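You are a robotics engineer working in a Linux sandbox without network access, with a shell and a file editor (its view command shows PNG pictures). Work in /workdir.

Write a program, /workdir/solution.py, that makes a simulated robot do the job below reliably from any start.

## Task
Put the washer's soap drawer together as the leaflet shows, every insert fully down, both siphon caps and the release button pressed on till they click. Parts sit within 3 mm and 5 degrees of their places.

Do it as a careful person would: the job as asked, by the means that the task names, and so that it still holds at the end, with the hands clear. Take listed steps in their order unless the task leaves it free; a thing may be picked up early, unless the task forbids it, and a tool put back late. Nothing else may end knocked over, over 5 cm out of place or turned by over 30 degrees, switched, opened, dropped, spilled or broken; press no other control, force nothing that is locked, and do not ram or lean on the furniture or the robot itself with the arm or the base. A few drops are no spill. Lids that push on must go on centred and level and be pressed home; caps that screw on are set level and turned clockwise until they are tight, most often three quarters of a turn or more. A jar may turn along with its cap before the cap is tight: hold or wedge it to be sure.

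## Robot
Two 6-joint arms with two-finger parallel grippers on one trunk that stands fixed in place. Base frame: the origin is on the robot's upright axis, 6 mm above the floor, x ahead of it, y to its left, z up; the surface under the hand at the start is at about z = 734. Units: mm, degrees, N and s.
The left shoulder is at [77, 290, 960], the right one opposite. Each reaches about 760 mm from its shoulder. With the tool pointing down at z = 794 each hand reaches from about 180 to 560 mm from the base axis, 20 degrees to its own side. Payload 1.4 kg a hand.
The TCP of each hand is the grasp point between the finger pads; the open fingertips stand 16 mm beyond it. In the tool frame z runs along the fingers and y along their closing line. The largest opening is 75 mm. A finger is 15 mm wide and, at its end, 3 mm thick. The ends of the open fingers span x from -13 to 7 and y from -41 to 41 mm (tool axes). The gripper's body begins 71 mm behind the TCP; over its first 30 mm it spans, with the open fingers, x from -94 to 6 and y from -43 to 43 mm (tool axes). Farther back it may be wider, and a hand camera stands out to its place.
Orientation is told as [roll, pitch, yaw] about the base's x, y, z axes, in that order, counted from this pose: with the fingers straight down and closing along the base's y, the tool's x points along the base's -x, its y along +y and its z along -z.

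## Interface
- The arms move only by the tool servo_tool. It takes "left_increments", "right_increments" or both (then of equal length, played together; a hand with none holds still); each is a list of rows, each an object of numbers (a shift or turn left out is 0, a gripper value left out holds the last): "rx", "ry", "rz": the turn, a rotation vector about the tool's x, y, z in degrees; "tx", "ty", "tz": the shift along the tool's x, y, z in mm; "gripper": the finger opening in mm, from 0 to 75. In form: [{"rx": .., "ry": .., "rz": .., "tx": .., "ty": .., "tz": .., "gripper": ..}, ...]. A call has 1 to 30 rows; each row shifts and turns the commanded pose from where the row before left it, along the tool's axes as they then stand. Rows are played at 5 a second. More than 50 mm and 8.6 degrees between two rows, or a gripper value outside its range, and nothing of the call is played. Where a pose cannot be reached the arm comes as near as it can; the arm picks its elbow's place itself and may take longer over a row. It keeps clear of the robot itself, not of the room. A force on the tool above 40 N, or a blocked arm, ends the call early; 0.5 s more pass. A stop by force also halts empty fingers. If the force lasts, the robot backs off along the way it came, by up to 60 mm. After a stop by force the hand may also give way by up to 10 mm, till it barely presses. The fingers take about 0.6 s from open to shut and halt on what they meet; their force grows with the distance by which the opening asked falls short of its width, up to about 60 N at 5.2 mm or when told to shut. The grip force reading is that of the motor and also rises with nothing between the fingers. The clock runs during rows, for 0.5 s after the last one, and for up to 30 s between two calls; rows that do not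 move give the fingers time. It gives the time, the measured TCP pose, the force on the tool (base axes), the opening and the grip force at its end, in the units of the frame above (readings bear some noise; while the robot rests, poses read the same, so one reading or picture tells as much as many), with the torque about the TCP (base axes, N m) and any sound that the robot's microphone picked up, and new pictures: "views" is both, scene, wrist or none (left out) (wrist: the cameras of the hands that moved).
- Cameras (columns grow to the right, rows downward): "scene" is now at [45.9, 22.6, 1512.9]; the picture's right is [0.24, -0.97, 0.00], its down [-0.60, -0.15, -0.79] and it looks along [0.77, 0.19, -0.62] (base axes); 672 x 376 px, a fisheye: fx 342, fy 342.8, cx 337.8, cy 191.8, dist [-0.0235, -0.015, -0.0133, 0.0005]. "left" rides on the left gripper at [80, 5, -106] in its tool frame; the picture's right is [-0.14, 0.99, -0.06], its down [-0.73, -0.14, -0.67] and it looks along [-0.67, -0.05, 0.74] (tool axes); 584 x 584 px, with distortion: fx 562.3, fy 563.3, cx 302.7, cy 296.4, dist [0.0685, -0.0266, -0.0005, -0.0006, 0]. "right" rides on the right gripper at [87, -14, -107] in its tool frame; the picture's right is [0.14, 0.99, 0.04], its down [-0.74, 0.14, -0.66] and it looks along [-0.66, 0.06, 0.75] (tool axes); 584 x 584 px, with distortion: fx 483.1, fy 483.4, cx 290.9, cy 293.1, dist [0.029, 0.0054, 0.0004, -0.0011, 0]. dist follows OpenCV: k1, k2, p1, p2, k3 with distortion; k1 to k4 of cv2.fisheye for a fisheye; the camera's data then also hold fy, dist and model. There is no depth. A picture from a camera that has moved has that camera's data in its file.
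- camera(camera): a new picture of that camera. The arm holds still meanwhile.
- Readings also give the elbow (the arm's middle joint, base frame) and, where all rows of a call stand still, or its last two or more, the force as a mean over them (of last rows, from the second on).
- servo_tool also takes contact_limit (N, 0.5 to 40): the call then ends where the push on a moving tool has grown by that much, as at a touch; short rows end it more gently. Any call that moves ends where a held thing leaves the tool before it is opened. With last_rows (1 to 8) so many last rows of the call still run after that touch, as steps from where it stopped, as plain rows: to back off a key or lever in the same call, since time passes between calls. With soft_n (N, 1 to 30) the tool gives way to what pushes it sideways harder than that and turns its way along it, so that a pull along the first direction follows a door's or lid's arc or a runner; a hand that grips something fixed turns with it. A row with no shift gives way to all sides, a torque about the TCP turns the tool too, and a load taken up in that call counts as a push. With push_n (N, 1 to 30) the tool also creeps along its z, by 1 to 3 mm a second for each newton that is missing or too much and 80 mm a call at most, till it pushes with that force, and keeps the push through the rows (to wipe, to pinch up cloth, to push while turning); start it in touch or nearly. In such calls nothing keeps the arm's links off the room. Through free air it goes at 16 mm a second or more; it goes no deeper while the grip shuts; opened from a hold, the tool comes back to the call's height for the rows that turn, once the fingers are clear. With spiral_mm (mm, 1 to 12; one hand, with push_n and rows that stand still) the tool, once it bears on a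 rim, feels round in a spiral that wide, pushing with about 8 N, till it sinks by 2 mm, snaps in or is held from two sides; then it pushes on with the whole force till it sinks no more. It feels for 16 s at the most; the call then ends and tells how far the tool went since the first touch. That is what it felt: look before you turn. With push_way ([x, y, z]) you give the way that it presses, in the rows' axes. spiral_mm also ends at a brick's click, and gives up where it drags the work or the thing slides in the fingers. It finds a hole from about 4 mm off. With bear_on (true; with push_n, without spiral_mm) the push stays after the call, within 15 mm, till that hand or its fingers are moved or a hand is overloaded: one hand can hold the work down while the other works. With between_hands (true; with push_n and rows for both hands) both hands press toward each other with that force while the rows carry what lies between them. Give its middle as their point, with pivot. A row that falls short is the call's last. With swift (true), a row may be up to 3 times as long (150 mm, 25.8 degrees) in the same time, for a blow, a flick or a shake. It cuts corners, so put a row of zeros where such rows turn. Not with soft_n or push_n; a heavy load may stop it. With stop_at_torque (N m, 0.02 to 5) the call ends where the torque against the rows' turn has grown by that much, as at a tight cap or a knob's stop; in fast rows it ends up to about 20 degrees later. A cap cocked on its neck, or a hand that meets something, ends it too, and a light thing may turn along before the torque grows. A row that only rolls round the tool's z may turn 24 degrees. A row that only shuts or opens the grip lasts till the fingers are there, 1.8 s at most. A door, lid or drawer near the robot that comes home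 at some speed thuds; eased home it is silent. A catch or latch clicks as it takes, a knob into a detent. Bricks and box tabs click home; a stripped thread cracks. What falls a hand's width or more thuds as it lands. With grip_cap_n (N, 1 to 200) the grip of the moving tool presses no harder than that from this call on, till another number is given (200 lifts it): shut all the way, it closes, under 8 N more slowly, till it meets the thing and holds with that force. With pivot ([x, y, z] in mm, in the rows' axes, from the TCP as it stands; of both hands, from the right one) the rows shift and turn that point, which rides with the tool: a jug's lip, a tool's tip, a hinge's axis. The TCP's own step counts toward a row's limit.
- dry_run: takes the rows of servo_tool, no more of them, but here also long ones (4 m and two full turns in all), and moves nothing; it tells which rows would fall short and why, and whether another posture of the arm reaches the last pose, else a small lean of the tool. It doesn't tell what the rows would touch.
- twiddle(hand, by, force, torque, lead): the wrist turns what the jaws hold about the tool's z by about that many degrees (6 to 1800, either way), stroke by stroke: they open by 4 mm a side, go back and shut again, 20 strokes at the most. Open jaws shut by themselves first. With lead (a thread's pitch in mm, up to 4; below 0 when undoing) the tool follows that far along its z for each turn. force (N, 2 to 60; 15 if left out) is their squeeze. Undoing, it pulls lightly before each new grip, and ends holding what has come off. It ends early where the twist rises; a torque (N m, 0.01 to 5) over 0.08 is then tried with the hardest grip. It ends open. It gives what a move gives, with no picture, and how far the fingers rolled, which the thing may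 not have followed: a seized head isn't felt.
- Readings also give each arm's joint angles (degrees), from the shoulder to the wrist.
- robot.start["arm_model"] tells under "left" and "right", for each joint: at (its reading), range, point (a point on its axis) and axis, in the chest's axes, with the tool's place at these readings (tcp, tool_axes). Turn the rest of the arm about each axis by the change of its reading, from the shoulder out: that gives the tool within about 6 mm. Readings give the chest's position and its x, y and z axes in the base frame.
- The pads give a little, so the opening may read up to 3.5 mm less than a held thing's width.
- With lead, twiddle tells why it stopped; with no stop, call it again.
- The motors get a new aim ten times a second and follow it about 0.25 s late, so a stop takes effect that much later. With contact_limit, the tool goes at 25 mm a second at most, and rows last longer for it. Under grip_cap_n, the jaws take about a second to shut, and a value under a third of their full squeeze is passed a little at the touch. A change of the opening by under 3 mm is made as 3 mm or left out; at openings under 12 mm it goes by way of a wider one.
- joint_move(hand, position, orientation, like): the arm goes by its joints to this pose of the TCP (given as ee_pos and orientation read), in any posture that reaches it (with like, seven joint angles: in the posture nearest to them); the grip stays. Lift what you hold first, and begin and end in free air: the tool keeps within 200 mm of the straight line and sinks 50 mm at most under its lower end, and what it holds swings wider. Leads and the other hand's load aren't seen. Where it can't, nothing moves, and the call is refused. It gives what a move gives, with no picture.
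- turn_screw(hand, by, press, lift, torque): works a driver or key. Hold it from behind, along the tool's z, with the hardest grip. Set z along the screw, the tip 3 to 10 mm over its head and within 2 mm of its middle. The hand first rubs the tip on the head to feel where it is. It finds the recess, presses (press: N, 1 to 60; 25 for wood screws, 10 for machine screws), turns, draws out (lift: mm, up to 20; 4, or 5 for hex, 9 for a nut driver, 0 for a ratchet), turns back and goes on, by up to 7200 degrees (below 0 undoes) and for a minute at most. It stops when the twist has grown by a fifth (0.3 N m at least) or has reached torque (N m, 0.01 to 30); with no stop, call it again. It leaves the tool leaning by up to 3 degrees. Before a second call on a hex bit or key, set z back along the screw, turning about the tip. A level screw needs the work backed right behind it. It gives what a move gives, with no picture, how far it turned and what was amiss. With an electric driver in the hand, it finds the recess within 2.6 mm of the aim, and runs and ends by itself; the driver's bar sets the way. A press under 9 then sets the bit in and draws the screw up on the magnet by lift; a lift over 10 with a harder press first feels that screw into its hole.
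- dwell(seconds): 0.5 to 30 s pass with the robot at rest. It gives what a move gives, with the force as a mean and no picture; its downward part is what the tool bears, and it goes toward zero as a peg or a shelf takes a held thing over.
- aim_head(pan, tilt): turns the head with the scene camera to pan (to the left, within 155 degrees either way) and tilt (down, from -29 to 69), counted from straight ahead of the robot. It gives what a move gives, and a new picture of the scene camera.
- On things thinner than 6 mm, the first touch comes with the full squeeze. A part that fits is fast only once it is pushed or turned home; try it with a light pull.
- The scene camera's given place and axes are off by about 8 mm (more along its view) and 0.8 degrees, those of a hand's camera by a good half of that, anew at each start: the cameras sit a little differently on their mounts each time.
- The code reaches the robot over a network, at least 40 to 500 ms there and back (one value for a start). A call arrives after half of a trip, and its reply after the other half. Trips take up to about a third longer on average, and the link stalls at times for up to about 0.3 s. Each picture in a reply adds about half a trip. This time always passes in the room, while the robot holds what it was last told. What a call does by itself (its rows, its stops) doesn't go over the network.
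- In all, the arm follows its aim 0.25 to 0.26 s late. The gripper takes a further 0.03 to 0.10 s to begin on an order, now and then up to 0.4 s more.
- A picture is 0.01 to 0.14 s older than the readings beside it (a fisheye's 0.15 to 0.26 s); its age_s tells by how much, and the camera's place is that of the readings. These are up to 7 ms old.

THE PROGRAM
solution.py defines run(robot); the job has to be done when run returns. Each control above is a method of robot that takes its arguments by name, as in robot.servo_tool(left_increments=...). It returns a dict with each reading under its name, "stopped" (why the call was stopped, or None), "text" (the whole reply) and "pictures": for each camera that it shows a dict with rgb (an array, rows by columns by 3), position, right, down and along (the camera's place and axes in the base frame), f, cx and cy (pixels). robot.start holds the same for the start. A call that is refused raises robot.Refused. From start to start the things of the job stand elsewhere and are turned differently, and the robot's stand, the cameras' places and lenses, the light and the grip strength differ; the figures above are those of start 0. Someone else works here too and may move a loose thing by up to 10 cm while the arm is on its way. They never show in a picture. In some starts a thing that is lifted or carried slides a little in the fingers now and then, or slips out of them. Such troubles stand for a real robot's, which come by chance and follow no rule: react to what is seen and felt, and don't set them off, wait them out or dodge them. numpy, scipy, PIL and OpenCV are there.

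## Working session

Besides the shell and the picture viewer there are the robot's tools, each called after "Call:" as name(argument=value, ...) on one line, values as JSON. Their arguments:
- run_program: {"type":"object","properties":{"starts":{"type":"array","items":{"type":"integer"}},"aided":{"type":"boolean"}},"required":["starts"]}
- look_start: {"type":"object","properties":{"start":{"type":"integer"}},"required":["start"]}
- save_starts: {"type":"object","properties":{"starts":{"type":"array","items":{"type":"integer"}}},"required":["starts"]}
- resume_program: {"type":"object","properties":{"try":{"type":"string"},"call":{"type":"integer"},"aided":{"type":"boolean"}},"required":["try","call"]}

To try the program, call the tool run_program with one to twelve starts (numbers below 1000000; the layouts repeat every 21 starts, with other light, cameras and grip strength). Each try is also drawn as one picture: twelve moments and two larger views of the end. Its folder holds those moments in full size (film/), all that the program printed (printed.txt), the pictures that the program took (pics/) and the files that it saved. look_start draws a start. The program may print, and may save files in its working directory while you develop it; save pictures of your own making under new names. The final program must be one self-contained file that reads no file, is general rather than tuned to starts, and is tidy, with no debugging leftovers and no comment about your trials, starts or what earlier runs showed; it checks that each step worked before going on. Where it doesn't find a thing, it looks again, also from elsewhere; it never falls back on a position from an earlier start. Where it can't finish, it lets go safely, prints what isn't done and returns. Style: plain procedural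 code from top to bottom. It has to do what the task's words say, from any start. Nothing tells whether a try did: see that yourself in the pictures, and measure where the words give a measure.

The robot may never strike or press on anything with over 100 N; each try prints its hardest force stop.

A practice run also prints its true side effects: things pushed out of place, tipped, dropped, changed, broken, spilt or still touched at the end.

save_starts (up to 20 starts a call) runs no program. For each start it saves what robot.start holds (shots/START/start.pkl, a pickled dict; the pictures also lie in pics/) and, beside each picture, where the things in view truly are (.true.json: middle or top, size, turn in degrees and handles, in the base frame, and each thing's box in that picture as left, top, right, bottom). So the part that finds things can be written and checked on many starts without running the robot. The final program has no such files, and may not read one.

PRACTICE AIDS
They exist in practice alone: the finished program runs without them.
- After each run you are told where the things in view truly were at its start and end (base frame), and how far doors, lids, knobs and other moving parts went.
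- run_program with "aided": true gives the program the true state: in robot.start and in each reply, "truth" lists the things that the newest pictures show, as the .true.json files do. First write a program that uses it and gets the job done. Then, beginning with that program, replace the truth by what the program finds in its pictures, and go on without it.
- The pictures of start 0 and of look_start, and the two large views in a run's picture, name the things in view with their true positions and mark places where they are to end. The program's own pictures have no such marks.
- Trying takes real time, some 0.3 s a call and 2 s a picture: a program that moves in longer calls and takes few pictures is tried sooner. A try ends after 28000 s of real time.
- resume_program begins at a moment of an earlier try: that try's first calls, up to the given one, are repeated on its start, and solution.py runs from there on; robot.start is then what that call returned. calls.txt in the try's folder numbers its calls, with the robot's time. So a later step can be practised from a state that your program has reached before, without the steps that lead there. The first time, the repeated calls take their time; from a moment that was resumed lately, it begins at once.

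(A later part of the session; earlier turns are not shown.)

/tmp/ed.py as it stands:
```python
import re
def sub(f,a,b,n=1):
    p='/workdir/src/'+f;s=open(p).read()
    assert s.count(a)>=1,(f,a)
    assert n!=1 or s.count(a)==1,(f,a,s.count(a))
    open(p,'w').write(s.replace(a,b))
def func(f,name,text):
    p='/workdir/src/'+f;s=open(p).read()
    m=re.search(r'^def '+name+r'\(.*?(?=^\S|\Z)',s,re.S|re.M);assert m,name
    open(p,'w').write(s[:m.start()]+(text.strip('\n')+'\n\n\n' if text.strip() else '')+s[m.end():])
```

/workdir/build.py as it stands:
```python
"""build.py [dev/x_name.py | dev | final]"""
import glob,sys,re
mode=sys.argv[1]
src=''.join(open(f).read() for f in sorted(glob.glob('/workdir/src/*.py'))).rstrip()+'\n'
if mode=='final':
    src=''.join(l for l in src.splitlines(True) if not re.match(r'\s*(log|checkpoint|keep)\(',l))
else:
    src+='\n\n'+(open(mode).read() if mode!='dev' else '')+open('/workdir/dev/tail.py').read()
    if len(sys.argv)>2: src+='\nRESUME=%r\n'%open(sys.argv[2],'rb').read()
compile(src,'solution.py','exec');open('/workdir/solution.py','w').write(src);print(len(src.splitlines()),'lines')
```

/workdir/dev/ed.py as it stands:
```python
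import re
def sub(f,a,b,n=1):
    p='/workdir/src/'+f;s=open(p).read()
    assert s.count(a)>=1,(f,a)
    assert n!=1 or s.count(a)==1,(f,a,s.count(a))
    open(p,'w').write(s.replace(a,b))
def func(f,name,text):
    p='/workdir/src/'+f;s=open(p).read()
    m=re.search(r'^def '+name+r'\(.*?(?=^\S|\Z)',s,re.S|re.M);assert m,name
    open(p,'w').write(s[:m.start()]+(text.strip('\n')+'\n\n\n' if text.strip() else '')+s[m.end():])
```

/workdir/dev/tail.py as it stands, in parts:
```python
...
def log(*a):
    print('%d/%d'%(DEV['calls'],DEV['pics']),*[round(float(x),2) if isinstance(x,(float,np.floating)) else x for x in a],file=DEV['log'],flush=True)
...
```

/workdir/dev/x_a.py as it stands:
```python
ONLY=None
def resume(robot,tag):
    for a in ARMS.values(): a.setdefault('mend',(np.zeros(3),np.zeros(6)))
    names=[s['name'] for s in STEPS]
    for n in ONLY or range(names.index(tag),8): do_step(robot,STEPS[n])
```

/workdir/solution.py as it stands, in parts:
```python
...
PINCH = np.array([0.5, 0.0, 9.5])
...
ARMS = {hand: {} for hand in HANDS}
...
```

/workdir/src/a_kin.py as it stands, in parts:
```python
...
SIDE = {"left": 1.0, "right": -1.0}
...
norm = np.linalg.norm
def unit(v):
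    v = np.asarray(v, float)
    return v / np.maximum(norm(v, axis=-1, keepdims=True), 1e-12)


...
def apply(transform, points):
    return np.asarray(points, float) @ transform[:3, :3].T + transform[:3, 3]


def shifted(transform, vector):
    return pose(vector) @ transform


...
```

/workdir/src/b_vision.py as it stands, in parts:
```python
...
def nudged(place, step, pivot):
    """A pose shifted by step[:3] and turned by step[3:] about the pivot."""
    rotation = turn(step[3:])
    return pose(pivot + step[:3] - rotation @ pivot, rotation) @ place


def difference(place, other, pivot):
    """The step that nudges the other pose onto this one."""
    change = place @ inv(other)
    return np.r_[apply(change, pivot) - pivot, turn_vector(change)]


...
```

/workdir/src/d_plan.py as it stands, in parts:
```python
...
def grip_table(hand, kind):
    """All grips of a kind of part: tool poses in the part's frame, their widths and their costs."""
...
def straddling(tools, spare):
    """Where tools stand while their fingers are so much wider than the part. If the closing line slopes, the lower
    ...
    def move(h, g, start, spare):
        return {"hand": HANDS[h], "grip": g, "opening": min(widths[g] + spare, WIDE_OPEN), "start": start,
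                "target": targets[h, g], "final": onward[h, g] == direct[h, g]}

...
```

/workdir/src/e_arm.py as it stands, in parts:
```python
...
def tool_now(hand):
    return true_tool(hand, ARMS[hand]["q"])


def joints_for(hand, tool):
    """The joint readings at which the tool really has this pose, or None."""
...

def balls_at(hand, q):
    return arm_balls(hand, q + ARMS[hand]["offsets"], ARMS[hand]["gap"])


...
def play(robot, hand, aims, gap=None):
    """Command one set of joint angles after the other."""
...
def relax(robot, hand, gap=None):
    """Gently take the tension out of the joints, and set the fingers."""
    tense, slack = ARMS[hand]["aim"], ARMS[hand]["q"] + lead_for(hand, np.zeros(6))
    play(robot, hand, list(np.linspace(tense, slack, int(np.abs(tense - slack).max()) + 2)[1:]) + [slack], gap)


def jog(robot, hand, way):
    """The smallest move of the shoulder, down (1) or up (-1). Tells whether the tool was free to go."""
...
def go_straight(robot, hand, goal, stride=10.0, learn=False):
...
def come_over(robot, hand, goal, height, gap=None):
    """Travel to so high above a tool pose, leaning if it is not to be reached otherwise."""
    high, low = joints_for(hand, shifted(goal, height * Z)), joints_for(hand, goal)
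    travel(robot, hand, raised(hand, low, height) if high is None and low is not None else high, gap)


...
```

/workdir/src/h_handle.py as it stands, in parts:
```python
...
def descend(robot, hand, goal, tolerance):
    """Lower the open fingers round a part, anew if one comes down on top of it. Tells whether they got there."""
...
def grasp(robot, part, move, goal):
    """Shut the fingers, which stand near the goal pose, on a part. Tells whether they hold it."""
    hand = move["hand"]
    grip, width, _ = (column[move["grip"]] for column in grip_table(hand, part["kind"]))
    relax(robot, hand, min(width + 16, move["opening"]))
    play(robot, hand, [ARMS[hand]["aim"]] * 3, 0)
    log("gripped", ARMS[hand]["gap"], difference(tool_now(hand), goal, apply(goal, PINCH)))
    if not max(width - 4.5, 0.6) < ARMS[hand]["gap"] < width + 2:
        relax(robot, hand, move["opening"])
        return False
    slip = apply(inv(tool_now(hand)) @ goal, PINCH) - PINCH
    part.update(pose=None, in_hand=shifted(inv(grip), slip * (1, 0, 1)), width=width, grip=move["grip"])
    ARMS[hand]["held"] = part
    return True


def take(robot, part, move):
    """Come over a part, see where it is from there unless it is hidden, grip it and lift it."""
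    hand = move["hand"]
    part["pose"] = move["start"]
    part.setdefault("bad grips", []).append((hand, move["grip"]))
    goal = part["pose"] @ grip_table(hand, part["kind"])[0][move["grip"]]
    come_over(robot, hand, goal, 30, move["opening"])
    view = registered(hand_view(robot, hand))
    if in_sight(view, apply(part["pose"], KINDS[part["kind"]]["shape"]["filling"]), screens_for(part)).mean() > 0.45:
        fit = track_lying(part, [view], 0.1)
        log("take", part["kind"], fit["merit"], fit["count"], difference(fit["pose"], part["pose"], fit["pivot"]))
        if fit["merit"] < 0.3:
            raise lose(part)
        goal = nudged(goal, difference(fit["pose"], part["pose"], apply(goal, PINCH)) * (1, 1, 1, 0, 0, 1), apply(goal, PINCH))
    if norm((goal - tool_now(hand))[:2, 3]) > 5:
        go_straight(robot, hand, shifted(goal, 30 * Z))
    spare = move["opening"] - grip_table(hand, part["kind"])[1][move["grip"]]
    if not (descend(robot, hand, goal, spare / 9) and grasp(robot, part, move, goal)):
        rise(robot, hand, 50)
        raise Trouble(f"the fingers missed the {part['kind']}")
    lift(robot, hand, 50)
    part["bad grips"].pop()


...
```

```bash
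cd /workdir && cat > /tmp/e2.py <<'E'
exec(open('/workdir/dev/ed.py').read())
sub('h_handle.py','''    relax(robot, hand, min(width + 16, move["opening"]))
    play(robot, hand, [ARMS[hand]["aim"]] * 3, 0)
''','''    relax(robot, hand, min(width + 16, move["opening"]))
    # The lower of two fingers leaves the ground as they shut, so the hand follows it down.
    for spare in (9, 3) if abs(goal[2, 1]) > 0.2 and part["pose"] is not None else ():
        if (tool_now(hand) - goal)[2, 3] > 1.5:
            jog(robot, hand, 1)
        play(robot, hand, [ARMS[hand]["aim"]] * 2, min(width + spare, move["opening"]))
        log("  sloping", ARMS[hand]["gap"], difference(tool_now(hand), goal, apply(goal, PINCH)), ARMS[hand]["force"])
    play(robot, hand, [ARMS[hand]["aim"]] * 3, 0)
''')
sub('h_handle.py','''    if norm((goal - tool_now(hand))[:2, 3]) > 5:
        go_straight(robot, hand, shifted(goal, 30 * Z))
    spare = move["opening"] - grip_table(hand, part["kind"])[1][move["grip"]]
    if not (descend(robot, hand, goal, spare / 9) and grasp(robot, part, move, goal)):''','''    goal, spare = within_reach(hand, goal), move["opening"] - grip_table(hand, part["kind"])[1][move["grip"]]
    if norm((straddling(goal, spare) - tool_now(hand))[:2, 3]) > 5:
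        go_straight(robot, hand, shifted(straddling(goal, spare), 30 * Z))
    if not (descend(robot, hand, straddling(goal, spare), spare / 9) and grasp(robot, part, move, goal)):''')
sub('h_handle.py','''    come_over(robot, hand, goal, 30, move["opening"])
    view''','''    come_over(robot, hand, within_reach(hand, goal), 30, move["opening"])
    view''')
sub('e_arm.py','''def balls_at(hand, q):''','''def within_reach(hand, goal):
    """A tool pose, leaning outwards a little where the arm would be too nearly stretched."""
    across = unit(np.cross(Z, goal[:3, 3] - (60, 300 * SIDE[hand], 0)))
    for lean in range(10):
        tool = nudged(goal, np.r_[0, 0, 0, -lean * across], apply(goal, PINCH))
        q = joints_for(hand, tool)
        if q is not None and q[2] > 32:
            return tool
    return goal


def balls_at(hand, q):''')
E
python /tmp/e2.py; sed 's/^ONLY=None/ONLY=[0,1]/' dev/x_a.py > dev/x_caps.py; python build.py dev/x_caps.py runs/019_start8/state_0029.pkl
```

```text
2125 lines
```

Call:
resume_program(try="019_start8", call=29, aided=true)

```text
start 8: the program ran to its end; ended at 477 s after 176 calls; force stops 0; side effects: none; picture: runs/020_start8/film.png
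truly, at the start (base frame, mm): grey divider middle [500.0, 60.0, 774.0], turned -84.0 degrees; green liquid gate middle [620.0, 56.0, 774.0], turned 75.0 degrees; yellow strainer middle [416.0, -393.0, 774.0], turned 28.0 degrees; blue grille middle [603.0, -509.0, 755.0], turned -6.0 degrees; front panel middle [594.0, 153.0, 776.0], turned 61.0 degrees; blue siphon cap middle [725.0, -189.0, 739.0], turned 24.0 degrees; orange release button middle [415.0, -452.0, 750.0], turned 21.0 degrees; soap drawer middle [515.0, -190.0, 767.0], turned -96.0 degrees; drawer work board middle [556.0, -183.0, 744.0], turned -96.0 degrees
truly, at the end (base frame, mm): yellow strainer middle [416.0, -393.0, 774.0], turned 28.0 degrees; blue grille middle [603.0, -509.0, 755.0], turned -6.0 degrees; front panel middle [594.0, 153.0, 776.0], turned 61.0 degrees; blue siphon cap middle [552.0, -124.0, 766.0], turned 37.0 degrees; blue siphon cap middle [538.0, -247.0, 766.0], turned 37.0 degrees; soap drawer middle [515.0, -190.0, 767.0], turned -96.0 degrees; drawer work board middle [556.0, -183.0, 744.0], turned -96.0 degrees; soap drawer leaflet middle [829.0, -242.0, 864.0], turned -98.0 degrees
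calls 176 pics 28 sim 476 real 374 wait 335
```

```bash
cd /workdir && grep -E "PLAN|plan cost|take|descend|sloping|gripped|in hand|RESULT|TROUBLE|down" runs/020_start8/log.txt | cut -c1-170;  python build.py dev/x_caps.py runs/019_start4/state_0029.pkl
```

```text
2/1   plan cost 16.11
2/1 PLAN first siphon cap cap right False False 42.0 [-4, -5] [ 708.2 -191.8  745.3] [ 347.  -152.1  745.3]
4/2 take cap 0.63 99 [ 5.4  3.3  0.   0.  -0.   1.4]
7/2   descend [-2.2 -2.1  4.3] 3.7
14/2   sloping 24.9 [-4.6 -1.4  7.7  0.3  0.7  0. ] [-7.9 -1.7  1.8]
16/2   sloping 18.8 [-5.  -1.4  5.6  0.2  0.8  0. ] [-7.2 -2.1  3.7]
17/2 gripped 14.0 [-3.7 -0.9  6.4  0.3  0.5  0.1]
23/3 in hand 1 0.67 59 [ 3.1 -0.1  8.1  0.   2.8 -0. ]
25/3 down [-1.8 -1.8 -2.2  0.2  0.6 -0.1] [-2.8 -2.7  5.2]
31/4   plan cost 7.08
31/4 PLAN first siphon cap cap left False False 42.0 [-45, 35] [ 343.4 -157.1  745.6] [328.3  -2.9 737.6]
34/5 take cap 0.58 97 [ 1.8 -0.8  0.   0.   0.  -0.2]
36/5   descend [-1.6 -0.5  1.3] 0
39/5 gripped 14.6 [-1.4 -1.5  2.2  0.3 -0.4 -0.1]
44/6 in hand 1 0.51 42 [ 0.9 -0.   2.4 -0.   0.9 -0. ]
46/6 down [-2.4  4.4  0.7  1.3  0.5  0.3] [-1.7  4.7  4.3]
52/7   plan cost 1.23
52/7 PLAN first siphon cap cap right True False 42.0 [5, 5] [326.2   0.8 737. ] [ 540.  -135.9  757.1]
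55/8 take cap 0.65 98 [-0.7 -0.4 -0.   0.1  0.  -3.1]
57/8   descend [-0.3  1.2 -2.1] 0
59/8 gripped 14.8 [-0.3  1.3 -1.4  0.3 -0.  -0. ]
66/10 in hand 2 0.64 92 [-1.   0.  -0.8  0.  -0.3  0. ]
69/12 in hand 2 0.63 84 [-1.2  0.  -0.6 -0.  -0.2 -0. ]
85/14 RESULT first siphon cap 0.57 [ 0.2  0.2 -0.5 -0.1  0.   0. ] ['snap']
87/15   plan cost 10.63
87/15 PLAN second siphon cap cap right False False 42.0 [1, 0] [ 493.4 -550.9  757.3] [ 347.  -152.1  745.3]
90/16 take cap 0.65 99 [-0.2 -0.3 -0.   0.  -0.  -0.1]
91/16   descend [ 1.3 -0.4  1.6] 0
95/16 gripped 14.6 [1.1 0.4 2.7 0.3 0.2 0.2]
101/17 in hand 1 0.73 45 [-1.6 -0.   2.2  0.   3.  -0. ]
103/17 down [-1.6 -2.   0.4  0.3  0.5 -0.1] [-1.4 -1.3  4. ]
109/18   plan cost 6.96
109/18 PLAN second siphon cap cap left False False 42.0 [-45, 35] [ 347.3 -155.6  745.5] [328.3  -2.9 737.6]
112/19 take cap 0.64 97 [ 0.3 -0.8 -0.   0.   0.   0.5]
114/19   descend [-1.1  2.8  1.1] 0
118/19 gripped 14.3 [ 1.2 -0.1  4.4 -0.4 -0.1  0.1]
123/20 in hand 1 0.56 46 [2.1 0.  4.1 0.  0.8 0. ]
125/20 down [0.1 2.9 1.4 0.5 0.2 0. ] [-3.5  4.8  3.9]
131/21   plan cost 1.1
131/21 PLAN second siphon cap cap right True False 42.0 [0, 0] [329.1  -3.4 737. ] [ 523.7 -257.8  757.1]
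134/22 take cap 0.69 98 [ 1.1 -0.2  0.   0.1  0.  -0. ]
136/22   descend [-0.4  1.8  0.5] 0
139/22 gripped 14.8 [ 1.1  1.1  1.7 -0.4 -1.2  0.1]
147/24 in hand 2 0.65 90 [-0.4  0.1  1.5 -0.  -1.6 -0. ]
150/26 in hand 2 0.65 103 [-0.6  0.   1.6 -0.  -1.6 -0. ]
176/28 RESULT second siphon cap 0.61 [ 0.1  0.3 -0.  -0.1  0.  -0. ] ['snap']
2125 lines
```

Call:
resume_program(try="019_start4", call=29, aided=true)

```text
start 4: the program ran to its end; ended at 488 s after 183 calls; force stops 0; side effects: none; picture: runs/021_start4/film.png
truly, at the start (base frame, mm): grey divider middle [482.0, 218.0, 781.0], turned 96.0 degrees; green liquid gate middle [572.0, 171.0, 781.0], turned 78.0 degrees; yellow strainer middle [409.0, -362.0, 781.0], turned 179.0 degrees; blue grille middle [500.0, -276.0, 762.0], turned 2.0 degrees; front panel middle [494.0, 264.0, 783.0], turned 101.0 degrees; blue siphon cap middle [661.0, 224.0, 758.0], turned 101.0 degrees; blue siphon cap middle [646.0, -205.0, 752.0], turned 8.0 degrees; orange release button middle [359.0, -307.0, 748.0], turned 92.0 degrees; soap drawer middle [484.0, -35.0, 774.0], turned -96.0 degrees; drawer work board middle [525.0, -28.0, 751.0], turned -96.0 degrees
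truly, at the end (base frame, mm): grey divider middle [482.0, 217.0, 781.0], turned 96.0 degrees; green liquid gate middle [572.0, 171.0, 781.0], turned 78.0 degrees; yellow strainer middle [409.0, -362.0, 781.0], turned 179.0 degrees; blue grille middle [500.0, -276.0, 762.0], turned 2.0 degrees; front panel middle [494.0, 264.0, 783.0], turned 101.0 degrees; blue siphon cap middle [520.0, 31.0, 772.0], turned -168.0 degrees; blue siphon cap middle [508.0, -92.0, 772.0], turned -15.0 degrees; soap drawer middle [484.0, -35.0, 774.0], turned -96.0 degrees; drawer work board middle [525.0, -28.0, 751.0], turned -96.0 degrees; soap drawer leaflet middle [776.0, -135.0, 871.0], turned -98.0 degrees
calls 183 pics 33 sim 486 real 412 wait 359
```

```bash
cd /workdir && grep -E "PLAN|plan cost|take|descend|sloping|gripped|in hand|RESULT|TROUBLE|down" runs/021_start4/log.txt | cut -c1-170; cat dev/show.py; python dev/show.py runs/020_start8 p2 p3
```

```text
2/1   plan cost 13.53
2/1 PLAN first siphon cap cap left False False 42.0 [-38, 35] [670.2 185.9 757.3] [381.6 302.9 737.2]
4/2 take cap 0.28 97 [-1.2 -0.3 -0.   0.  -0.   0.7]
4/2 TROUBLE the cap is not where it should be
13/6   plan cost 13.63
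13/6 PLAN first siphon cap cap left False False 42.0 [-38, 35] [669.7 186.  757.6] [381.6 302.9 737.2]
15/7 take cap 0.68 97 [ 0.  -0.9 -0.   0.1 -0.   0.1]
17/7   descend [ 1.7 -1.4  4.7] 3.51
25/7   sloping 24.6 [-2.5 -0.8  7.1 -0.1  0.6 -0.1] [-2.5 -1.   2.3]
27/7   sloping 18.6 [-1.6 -1.8  6.  -0.5  0.5 -0.3] [-7.8 -1.4  2.6]
28/7 gripped 14.4 [-1.3 -2.   6.  -0.4  0.5 -0.4]
34/8 in hand 1 0.69 54 [ 5.3 -0.   4.7 -0.   0.9 -0. ]
36/8 down [-1.8 -0.5  2.5 -0.5  0.8 -0.1] [-2.1 -1.1  4.4]
42/9   plan cost 2.77
42/9 PLAN first siphon cap cap left True False 42.0 [-25, -25] [379.5 301.8 736.5] [522.   13.2 756.7]
44/10 take cap 0.77 98 [-0.5 -0.3  0.  -0.  -0.  -0. ]
45/10   descend [-2.6 -1.6 -1.4] 0
48/10 gripped 14.6 [-0.5 -0.1 -1.8  0.5  0.1 -0.3]
55/12 in hand 2 0.73 81 [-1.3 -0.  -2.3  0.   1.  -0. ]
58/14 in hand 2 0.71 78 [-1.5 -0.  -2.1  0.   1.  -0. ]
74/16 RESULT first siphon cap 0.69 [ 0.  -0.1 -0.   0.  -0.1 -0. ] ['snap']
76/17   plan cost 20.88
76/17 PLAN second siphon cap cap right False False 42.0 [-30, -30] [ 636.  -230.9  765.5] [340.  140.  764.9]
78/18 take cap 0.61 123 [-2.4  3.6 -0.  -0.1  0.   1.9]
80/18   descend [-3.5 -2.3 -1.2] 0
86/18 gripped 14.8 [ 0.8 -0.3  1.8  1.3 -0.2  0. ]
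92/19 in hand 1 0.8 64 [-1.1  0.   2.9  0.  -0.6 -0. ]
94/19 down [-2.6  1.1 -0.1 -0.  -0.1  0.1] [-2.1 -2.9  3.2]
100/20   plan cost 16.56
100/20 PLAN second siphon cap cap left False False 42.0 [35, -45] [335.9 139.  764.8] [343.6 153.4 746.8]
103/21 take cap 0.81 65 [ 1.8  2.2  0.  -0.  -0.   0.4]
105/21   descend [-0.5 -0.9 -0.2] 0
107/21 gripped 14.0 [-0.4 -1.1 -0.2 -0.2  0.2 -0. ]
112/22 in hand 1 0.74 61 [ 2.1  0.  -1.   0.   1.2  0. ]
114/22 down [-4.6  1.8  1.8 -0.2  1.4  0.3] [-2.1  0.6  3.5]
120/23   plan cost 7.95
120/23 PLAN second siphon cap cap right False False 42.0 [-44, 35] [339.4 155.8 744.8] [ 330.  -136.7  737.2]
123/24 take cap 0.63 97 [-1.2  2.6  0.  -0.   0.  -0.4]
126/24   descend [-1.8 -2.3  4.2] 1.72
130/24 gripped 13.6 [-0.2  0.1  9.3  0.5  0.5  0.1]
135/25 in hand 1 0.58 51 [6.9 0.1 3.5 0.  1.5 0. ]
137/25 down [-2.4  1.2  3.9 -0.9  1.   0.2] [-2.  -1.7  4.8]
143/26   plan cost 1.52
143/26 PLAN second siphon cap cap right True False 42.0 [-10, -10] [ 329.9 -134.8  736.6] [ 504.4 -108.5  756.7]
145/27 take cap 0.61 99 [ 0.2 -0.1 -0.   0.  -0.  -4.2]
148/27   descend [-0.6 -0.4  0.1] 0
150/27 gripped 14.8 [-1.8 -0.7 -0.5 -0.2  0.3  0.1]
157/29 in hand 2 0.63 76 [-2.8  0.  -1.1 -0.   1.1 -0. ]
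161/31 in hand 2 0.58 83 [-3.   0.  -0.3 -0.   0.4 -0. ]
183/33 RESULT second siphon cap 0.5 [ 0.  -0.1 -0.1  0.2 -0.1 -0. ] ['snap']
"""show.py run call [call...]  : draws kept fits"""
exec(open('/workdir/dev/load.py').read())
run=sys.argv[1] if '/' in sys.argv[1] else sorted(glob.glob('runs/*_start'+sys.argv[1]))[-1];ims=[];CR=int(os.environ.get('C',400));SC=int(os.environ.get('S',1))
for k in pickle.load(open(run+'/kept.pkl','rb')):
    if k[0]=='track' and str(k[1]) in sys.argv[2:]:
        S=KINDS[k[2]]['shape']
        for s in k[3]: ims.append(label(draw(fat(run,s),[(S,k[4]['pose'])]+[(S,k[5])]*int(os.environ.get('G',1)),SC,CR),'%d %.2f'%(k[1],k[4]['merit'])))
    if k[0]=='drawer' and 'd%d'%k[1] in sys.argv[2:]: ims.append(label(cv2.resize(draw(fat(run,k[2]),[(DRAWER,k[3]['pose'])]),(CR,CR),interpolation=cv2.INTER_AREA),k[1]))
for a in sys.argv[2:]:
    if a[0]=='p': ims.append(label(cv2.resize(bright(cv2.imread(picfiles(run)[int(a[1:])-1])[::-1,::-1,::-1]),(CR,CR),interpolation=cv2.INTER_AREA),a))
montage(ims,min(len(ims),int(os.environ.get('N',4))))
```

View /tmp/m.png

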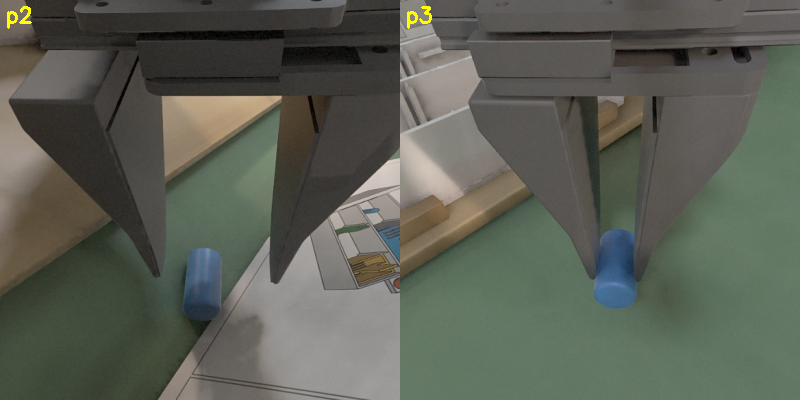

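```bash
cd /workdir && grep -n -B3 -A12 "take cap 0.28" runs/021_start4/log.txt | cut -c1-150; S=2 python dev/show.py runs/021_start4 4 15 p2 p7
```

```text
4-2/1   plan cost 13.53
5-2/1 PLAN first siphon cap cap left False False 42.0 [-38, 35] [670.2 185.9 757.3] [381.6 302.9 737.2]
6-4/2   registered 0.48 142 [-0.   1.3  1.2 -0.2  0.1 -0.2]
7:4/2 take cap 0.28 97 [-1.2 -0.3 -0.   0.  -0.   0.7]
8-4/2 TROUBLE the cap is not where it should be
9-4/2 checkpoint first siphon cap
10-7/3 overview [-0.4 -0.8 -0.5 -0. ]
11-9/4   registered 0.75 288 [-2.  -1.9 -0.8  0.1  0.3 -0.1]
12-9/4    spot cap [670.  200.  748.9] [1 0] 0.64 0.64
13-11/5   registered 0.7 238 [ 1.   1.   4.1 -0.1 -0.3 -0.2]
14-11/5 inspect cap 0.71 [-0.1 -0.1  0.1  0.  -0.   1. ]
15-11/5    end -1 0.48 0.96
16-13/6   registered 0.73 226 [-0.1  0.4  0.1 -0.1 -0.2  0. ]
17-13/6 inspect cap 0.68 [-0.   0.2  0.   0.  -0.  -0.1]
18-13/6    end -1 0.48 0.96
19-13/6   plan cost 13.63
```

View /tmp/m.png

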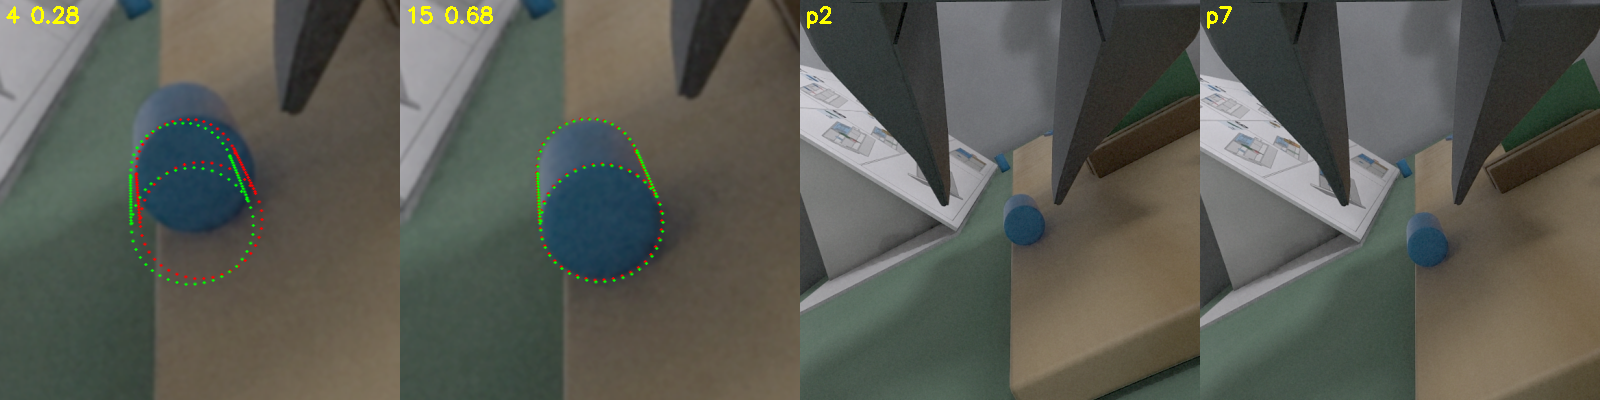

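```bash
cd /workdir && cat src/b_vision.py
```

```text
# ---------------------------------------------------------------------------
# Seeing: fitting the edges of a known shape to pictures
# ---------------------------------------------------------------------------
FAR = 9999.0


def inside(shape, points):
    """Which points, given in the shape's own frame, lie in its material."""
    p = points[..., None, :]
    boxes, rounds = shape["boxes"], shape["rounds"]
    in_box = ((p > boxes[:, ::2]) & (p < boxes[:, 1::2])).all(-1).any(-1)
    in_round = ((norm(p[..., :2] - rounds[:, :2], axis=-1) < rounds[:, 2])
                & (p[..., 2] > rounds[:, 3]) & (p[..., 2] < rounds[:, 4])).any(-1)
    return in_box | in_round


def make_shape(boxes=(), rounds=(), rings=(), spacing=2.0, bevel=0.0):
    """A shape of boxes (x0, x1, y0, y1, z0, z1) and upright cylinders (x, y, radius, z0, z1),
    with points and directions along its edges. Rings (radius, z) are the mouths of bores.
    Rounded edges are seen further in by up to the bevel."""
    shape = {"boxes": np.array(boxes, float).reshape(-1, 6), "rounds": np.array(rounds, float).reshape(-1, 5)}
    points, tangents = [], []
    for box in shape["boxes"].reshape(-1, 3, 2):
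        for along in range(3):
            a, b = (along + 1) % 3, (along + 2) % 3
            length = box[along, 1] - box[along, 0]
            count = max(2, int(length / spacing))
            for u in box[a]:
                for v in box[b]:
                    line = np.zeros((count, 3))
                    line[:, along] = box[along, 0] + (np.arange(count) + 1) * length / (count + 1)
                    line[:, a], line[:, b] = u, v
                    filled = sum(inside(shape, line + 0.05 * (i * np.eye(3)[a] + j * np.eye(3)[b])).astype(int)
                                 for i in (-1, 1) for j in (-1, 1))
                    points += list(line[filled % 2 == 1])
                    tangents += [np.eye(3)[along]] * int((filled % 2 == 1).sum())
    circles = [(x, y, r, z) for x, y, r, *ends in rounds for z in ends] + [(0, 0, r, z) for r, z in rings]
    for x, y, r, z in circles:
        for a in np.linspace(0, 2 * np.pi, max(12, int(2 * np.pi * r / spacing)), endpoint=False):
            points.append((x + r * np.cos(a), y + r * np.sin(a), z))
            tangents.append((-np.sin(a), np.cos(a), 0))
    low, high = np.min(points, 0), np.max(points, 0)
    cloud = np.random.default_rng(0).uniform(low, high, (400, 3))
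    ways = np.array(list(np.ndindex(3, 3, 3))) - 1.0
    inward = unit(inside(shape, np.array(points)[:, None] + 0.1 * ways) @ ways)
    return dict(shape, points=np.array(points), tangents=np.array(tangents), insets=bevel * inward,
                middle=(low + high) / 2, size=high - low, filling=cloud[inside(shape, cloud)][:60])


def blocked(shape, eye, points, grow=-0.08):
    """Which sight lines from the eye to the points pass through the shape (all in its own frame)."""
    rays = points - eye
    rays = np.where(np.abs(rays) < 1e-9, 1e-9, rays)[:, None]
    boxes, rounds = shape["boxes"], shape["rounds"]
    a, b = (boxes[:, ::2] - grow - eye) / rays, (boxes[:, 1::2] + grow - eye) / rays
    enter, leave = np.minimum(a, b).max(-1), np.maximum(a, b).min(-1)
    hit = (np.maximum(enter, 0) < np.minimum(leave, 1)).any(-1)
    if len(rounds):
        offset = eye[:2] - rounds[:, :2]
        square = (rays[..., :2] ** 2).sum(-1)
        middle = -(rays[..., :2] * offset).sum(-1) / square
        half = np.sqrt(np.maximum(middle ** 2 - ((offset ** 2).sum(-1) - (rounds[:, 2] + grow) ** 2) / square, 0))
        a, b = (rounds[:, 3] - grow - eye[2]) / rays[..., 2], (rounds[:, 4] + grow - eye[2]) / rays[..., 2]
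        enter = np.maximum(middle - half, np.minimum(a, b))
        leave = np.minimum(middle + half, np.maximum(a, b))
        hit |= (np.maximum(enter, 0) < np.minimum(leave, 1)).any(-1)
    return hit


def outline(shape, eye):
    """The edge points of a shape, and their directions, that an eye in the shape's frame sees."""
    points, tangents = [shape["points"]], [shape["tangents"]]
    for x, y, r, z0, z1 in shape["rounds"]:
        towards = np.arctan2(eye[1] - y, eye[0] - x)
        spread = np.arccos(min(1, r / max(np.hypot(eye[0] - x, eye[1] - y), 1e-6)))
        heights = np.linspace(z0, z1, int((z1 - z0) / 1.5) + 2)[1:-1]
        for a in (towards - spread, towards + spread):
            points.append(np.outer(heights, Z) + (x + r * np.cos(a), y + r * np.sin(a), 0))
            tangents.append(np.tile(Z, (len(heights), 1)))
    points, tangents = np.vstack(points), np.vstack(tangents)
    seen = ~blocked(shape, eye, points)
    across = unit(np.cross(shape["points"] - eye, shape["tangents"]))
    square_on = np.abs((unit(shape["insets"]) * across).sum(1, keepdims=True))
    points[:len(across)] += shape["insets"] * np.minimum(np.abs(square_on - 0.7) / 0.3, 1)
    return points[seen], tangents[seen]


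def make_view(picture):
    """A picture with its lens, its pose, its contrast gradients and how far each pixel can see."""
    axes = np.array([picture["right"], picture["down"], picture["along"]], float).T
    smooth = cv2.GaussianBlur(picture["rgb"].astype(np.float32), (0, 0), 0.9)
    level = cv2.GaussianBlur(smooth.mean(-1), (0, 0), 6)[..., None] + 15
    return {"pose": pose(picture["position"], Rotation.from_matrix(axes).as_matrix()),
            "focal": np.array([picture["f"], picture.get("fy", picture["f"])]),
            "centre": np.array([picture["cx"], picture["cy"]]),
            "dist": np.array(picture.get("dist", np.zeros(5)), float),
            "fisheye": picture.get("model") == "fisheye",
            "rgb": (smooth + 0.5).astype(np.uint8),
            "gx": cv2.Sobel(smooth, -1, 1, 0, scale=1 / 8) / level,
            "gy": cv2.Sobel(smooth, -1, 0, 1, scale=1 / 8) / level,
            "range": np.pad(np.full(np.subtract(level.shape[:2], 6), FAR, np.float32), 3)}


def project(view, points):
    local = (np.asarray(points, float) - view["pose"][:3, 3]) @ view["pose"][:3, :3]
    flat = local[..., :2] / np.maximum(local[..., 2:], 1.0)
    r2 = (flat ** 2).sum(-1, keepdims=True) + 1e-12
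    k = view["dist"]
    if view["fisheye"]:
        t = np.arctan(np.sqrt(r2))
        flat = flat * t * (1 + t ** 2 * (k[0] + t ** 2 * (k[1] + t ** 2 * (k[2] + t ** 2 * k[3])))) / np.sqrt(r2)
    else:
        r2 = np.minimum(r2, 1.2)
        skew = 2 * np.clip(flat, -1, 1) @ k[[3, 2]]
        flat = flat * (1 + r2 * (k[0] + r2 * (k[1] + r2 * k[4])) + skew[..., None]) + r2 * k[[3, 2]]
    return flat * view["focal"] + view["centre"]


def sight_lines(view, pixels):
    flat = (np.array(pixels, float).reshape(-1, 1, 2) - view["centre"]) / view["focal"]
    undistort = cv2.fisheye.undistortPoints if view["fisheye"] else cv2.undistortPoints
    flat = undistort(flat, np.eye(3), view["dist"]).reshape(-1, 2)
    return unit(np.c_[flat, np.ones(len(flat))] @ view["pose"][:3, :3].T)


def at_height(view, pixels, height):
    lines, eye = sight_lines(view, pixels), view["pose"][:3, 3]
    return eye + lines * (height - eye[2]) / np.minimum(lines[:, 2:], -1e-3)


def pick_pixels(image, pixels):
    """Nearest-pixel values; beyond the picture those of its border."""
    columns = np.clip(pixels[..., 0] + 0.5, 0, image.shape[1] - 1).astype(int)
    rows = np.clip(pixels[..., 1] + 0.5, 0, image.shape[0] - 1).astype(int)
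    return image[rows, columns]


def in_sight(view, points, screens=()):
    """Which points show in the picture, clear of the arms and of the screens (shape, pose)."""
    seen = pick_pixels(view["range"], project(view, points)) > norm(points - view["pose"][:3, 3], axis=-1)
    for shape, place in screens:
        back = inv(place)
        seen &= ~blocked(shape, apply(back, view["pose"][:3, 3]), apply(back, points), 0.3)
    return seen


def edge_normals(view, points, tangents):
    """Pixels of edge points, the edges' normals there, and which edges are not seen end on."""
    pixels = project(view, points)
    along = project(view, points + 0.5 * tangents) - pixels
    broad = np.abs((unit(points - view["pose"][:3, 3]) * tangents).sum(-1)) < 0.97
    return pixels, unit(along)[:, ::-1] * (1, -1), broad


def clearness(across, along):
    """How clearly the gradients across and along a line show it as an edge, from 0 to 1."""
    clear = np.maximum(across - 0.8 * along - 0.002, 0)
    return clear / (clear + 0.012)


def edge_strength(gx, gy, nx, ny):
    return clearness(np.sqrt(((gx * nx + gy * ny) ** 2).mean(-1)), np.sqrt(((gx * ny - gy * nx) ** 2).mean(-1)))


def match_edges(view, shape, place, reach, screens=()):
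    """For each visible edge point, the best picture edge within reach (pixels) across it."""
    own, tangents = outline(shape, apply(inv(place), view["pose"][:3, 3]))
    points = apply(place, own)
    pixels, normals, broad = edge_normals(view, points, tangents @ place[:3, :3].T)
    keep = broad & in_sight(view, points, screens)
    own, pixels, normals = own[keep], pixels[keep], normals[keep]
    if not len(own):
        return own, pixels, normals, np.zeros(0), np.zeros(0)
    steps = np.arange(-np.ceil(2 * reach) - 2, np.ceil(2 * reach) + 3)
    grid = (pixels[:, None] + steps[:, None] * normals[:, None]).astype(np.float32)
    aside = (1.5 * normals[:, None, ::-1] * (1, -1)).astype(np.float32)
    gx, gy = (sum(cv2.remap(view[g], grid + s * aside, None, cv2.INTER_LINEAR) for s in (-1, 0, 1)) / 3
              for g in ("gx", "gy"))
    profile = edge_strength(gx, gy, normals[:, None, :1], normals[:, None, 1:])
    before, here, after = profile[:, :-2], profile[:, 1:-1], profile[:, 2:]
    merit = here * ((here >= before) & (here > after)) * np.exp(-0.5 * (steps[1:-1] / reach) ** 2)
    best = np.arange(len(own)), merit.argmax(1)
    bend = np.minimum(before[best] - 2 * here[best] + after[best], -1e-6)
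    offset = steps[1:-1][best[1]] + np.clip(0.5 * (before[best] - after[best]) / bend, -0.5, 0.5)
    return own, pixels + offset[:, None] * normals, normals, here[best] * (merit[best] > 0.02), offset


def nudged(place, step, pivot):
    """A pose shifted by step[:3] and turned by step[3:] about the pivot."""
    rotation = turn(step[3:])
    return pose(pivot + step[:3] - rotation @ pivot, rotation) @ place


def difference(place, other, pivot):
    """The step that nudges the other pose onto this one."""
    change = place @ inv(other)
    return np.r_[apply(change, pivot) - pivot, turn_vector(change)]


def trust(spreads, axes=np.eye(3)):
    """Information matrix for spreads of shift and turn along the given axes."""
    both = np.kron(np.eye(2), axes)
    return both @ np.diag(1.0 / np.square(np.asarray(spreads, float))) @ both.T


def fit_edges(views, shape, place, belief, reaches=(5, 3, 2, 1.5, 1.5), screens=(), expected=None, pivot=None):
    """Move a shape till its edges lie on those of the pictures, held to the expected pose by the belief.
    Gives the pose, the share of its visible edges that the pictures confirm, their number,
    and the information that they give about the pose."""
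    expected = place if expected is None else expected
    pivot = apply(expected, shape["points"].mean(0)) if pivot is None else pivot
    information = np.zeros((6, 6))
    for reach in reaches:
        matches = [match_edges(view, shape, place, reach, screens) for view in views]
        for _ in range(3):
            information, pull = np.zeros((6, 6)), -belief @ difference(place, expected, pivot)
            for view, (own, found, normals, strength, _) in zip(views, matches):
                points = apply(place, own)
                pixels = project(view, points)
                slope = np.stack([((project(view, points + 0.1 * e) - pixels) * normals).sum(1) * 10
                                  for e in np.eye(3)], 1)
                slope = np.c_[slope, np.radians(np.cross(points - pivot, slope))]
                miss = ((found - pixels) * normals).sum(1)
                weight = 0.5 * strength / (1 + (miss / (0.7 * reach)) ** 2) ** 2
                information += slope.T @ (slope * weight[:, None])
                pull += slope.T @ (weight * miss)
            place = nudged(place, np.linalg.solve(information + belief, pull), pivot)
    checks = [match_edges(view, shape, place, 1.5, screens)[3:] for view in views]
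    agreement = np.concatenate([strength * np.exp(-0.5 * (offset / 1.2) ** 2) for strength, offset in checks])
    return {"pose": place, "score": agreement.sum() / (len(agreement) + 5), "count": len(agreement),
            "information": information, "pivot": pivot}


def edge_maps(view, blur):
    """Edge strength for eight directions, smeared over about so many pixels, above the local average."""
    if view.get("blur") != blur:
        gx, gy, free = view["gx"], view["gy"], view["range"] == FAR
        xx, xy, yy = (cv2.transform(product, np.full((1, 3), 1 / 3)) for product in (gx * gx, gx * gy, gy * gy))
        across = [np.sqrt(np.abs(c * c * xx + 2 * c * s * xy + s * s * yy))
                  for c, s in (turn(Z * 22.5 * i)[:2, 0].tolist() for i in range(8))]
        spot, maps = cv2.getStructuringElement(cv2.MORPH_ELLIPSE, (2 * (blur // 2) + 1,) * 2), []
        for i in range(8):
            wide = cv2.GaussianBlur(cv2.dilate(clearness(across[i], across[i - 4]) * free, spot), (0, 0), 0.5 * blur)
            maps.append((120 * (wide - 0.5 * cv2.blur(wide, (41, 41))) * free).astype(np.int8))
        view.update(blur=blur, maps=np.stack(maps, -1))
    return view["maps"]


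def score_shifts(view, shape, place, shifts, blur, most=150):
    """How well a shape's edges agree with a picture for each of many shifts of its pose."""
    own, tangents = outline(shape, apply(inv(place), view["pose"][:3, 3]))
    some = np.linspace(0, len(own) - 1, min(most, len(own))).astype(int)
    points = apply(place, own[some])
    _, normals, broad = edge_normals(view, points, tangents[some] @ place[:3, :3].T)
    bins = np.round(np.arctan2(normals[broad, 1], normals[broad, 0]) * 8 / np.pi).astype(int) % 8
    maps = edge_maps(view, blur)
    pixels = project(view, points[broad] + shifts[:, None])
    pixels = np.clip(pixels + 0.5, 0, (maps.shape[1] - 1, maps.shape[0] - 1)).astype(int)
    return maps[pixels[..., 1], pixels[..., 0], bins].sum(1) / (120 * max(len(bins), 1))


def shift_grid(radius, step, first=X, second=Y):
    line = np.arange(-int(radius / step), int(radius / step) + 1) * step
    a, b = (g.ravel() for g in np.meshgrid(line, line))
    near = np.hypot(a, b) <= radius + 1e-6
    return np.outer(a[near], first) + np.outer(b[near], second)
```

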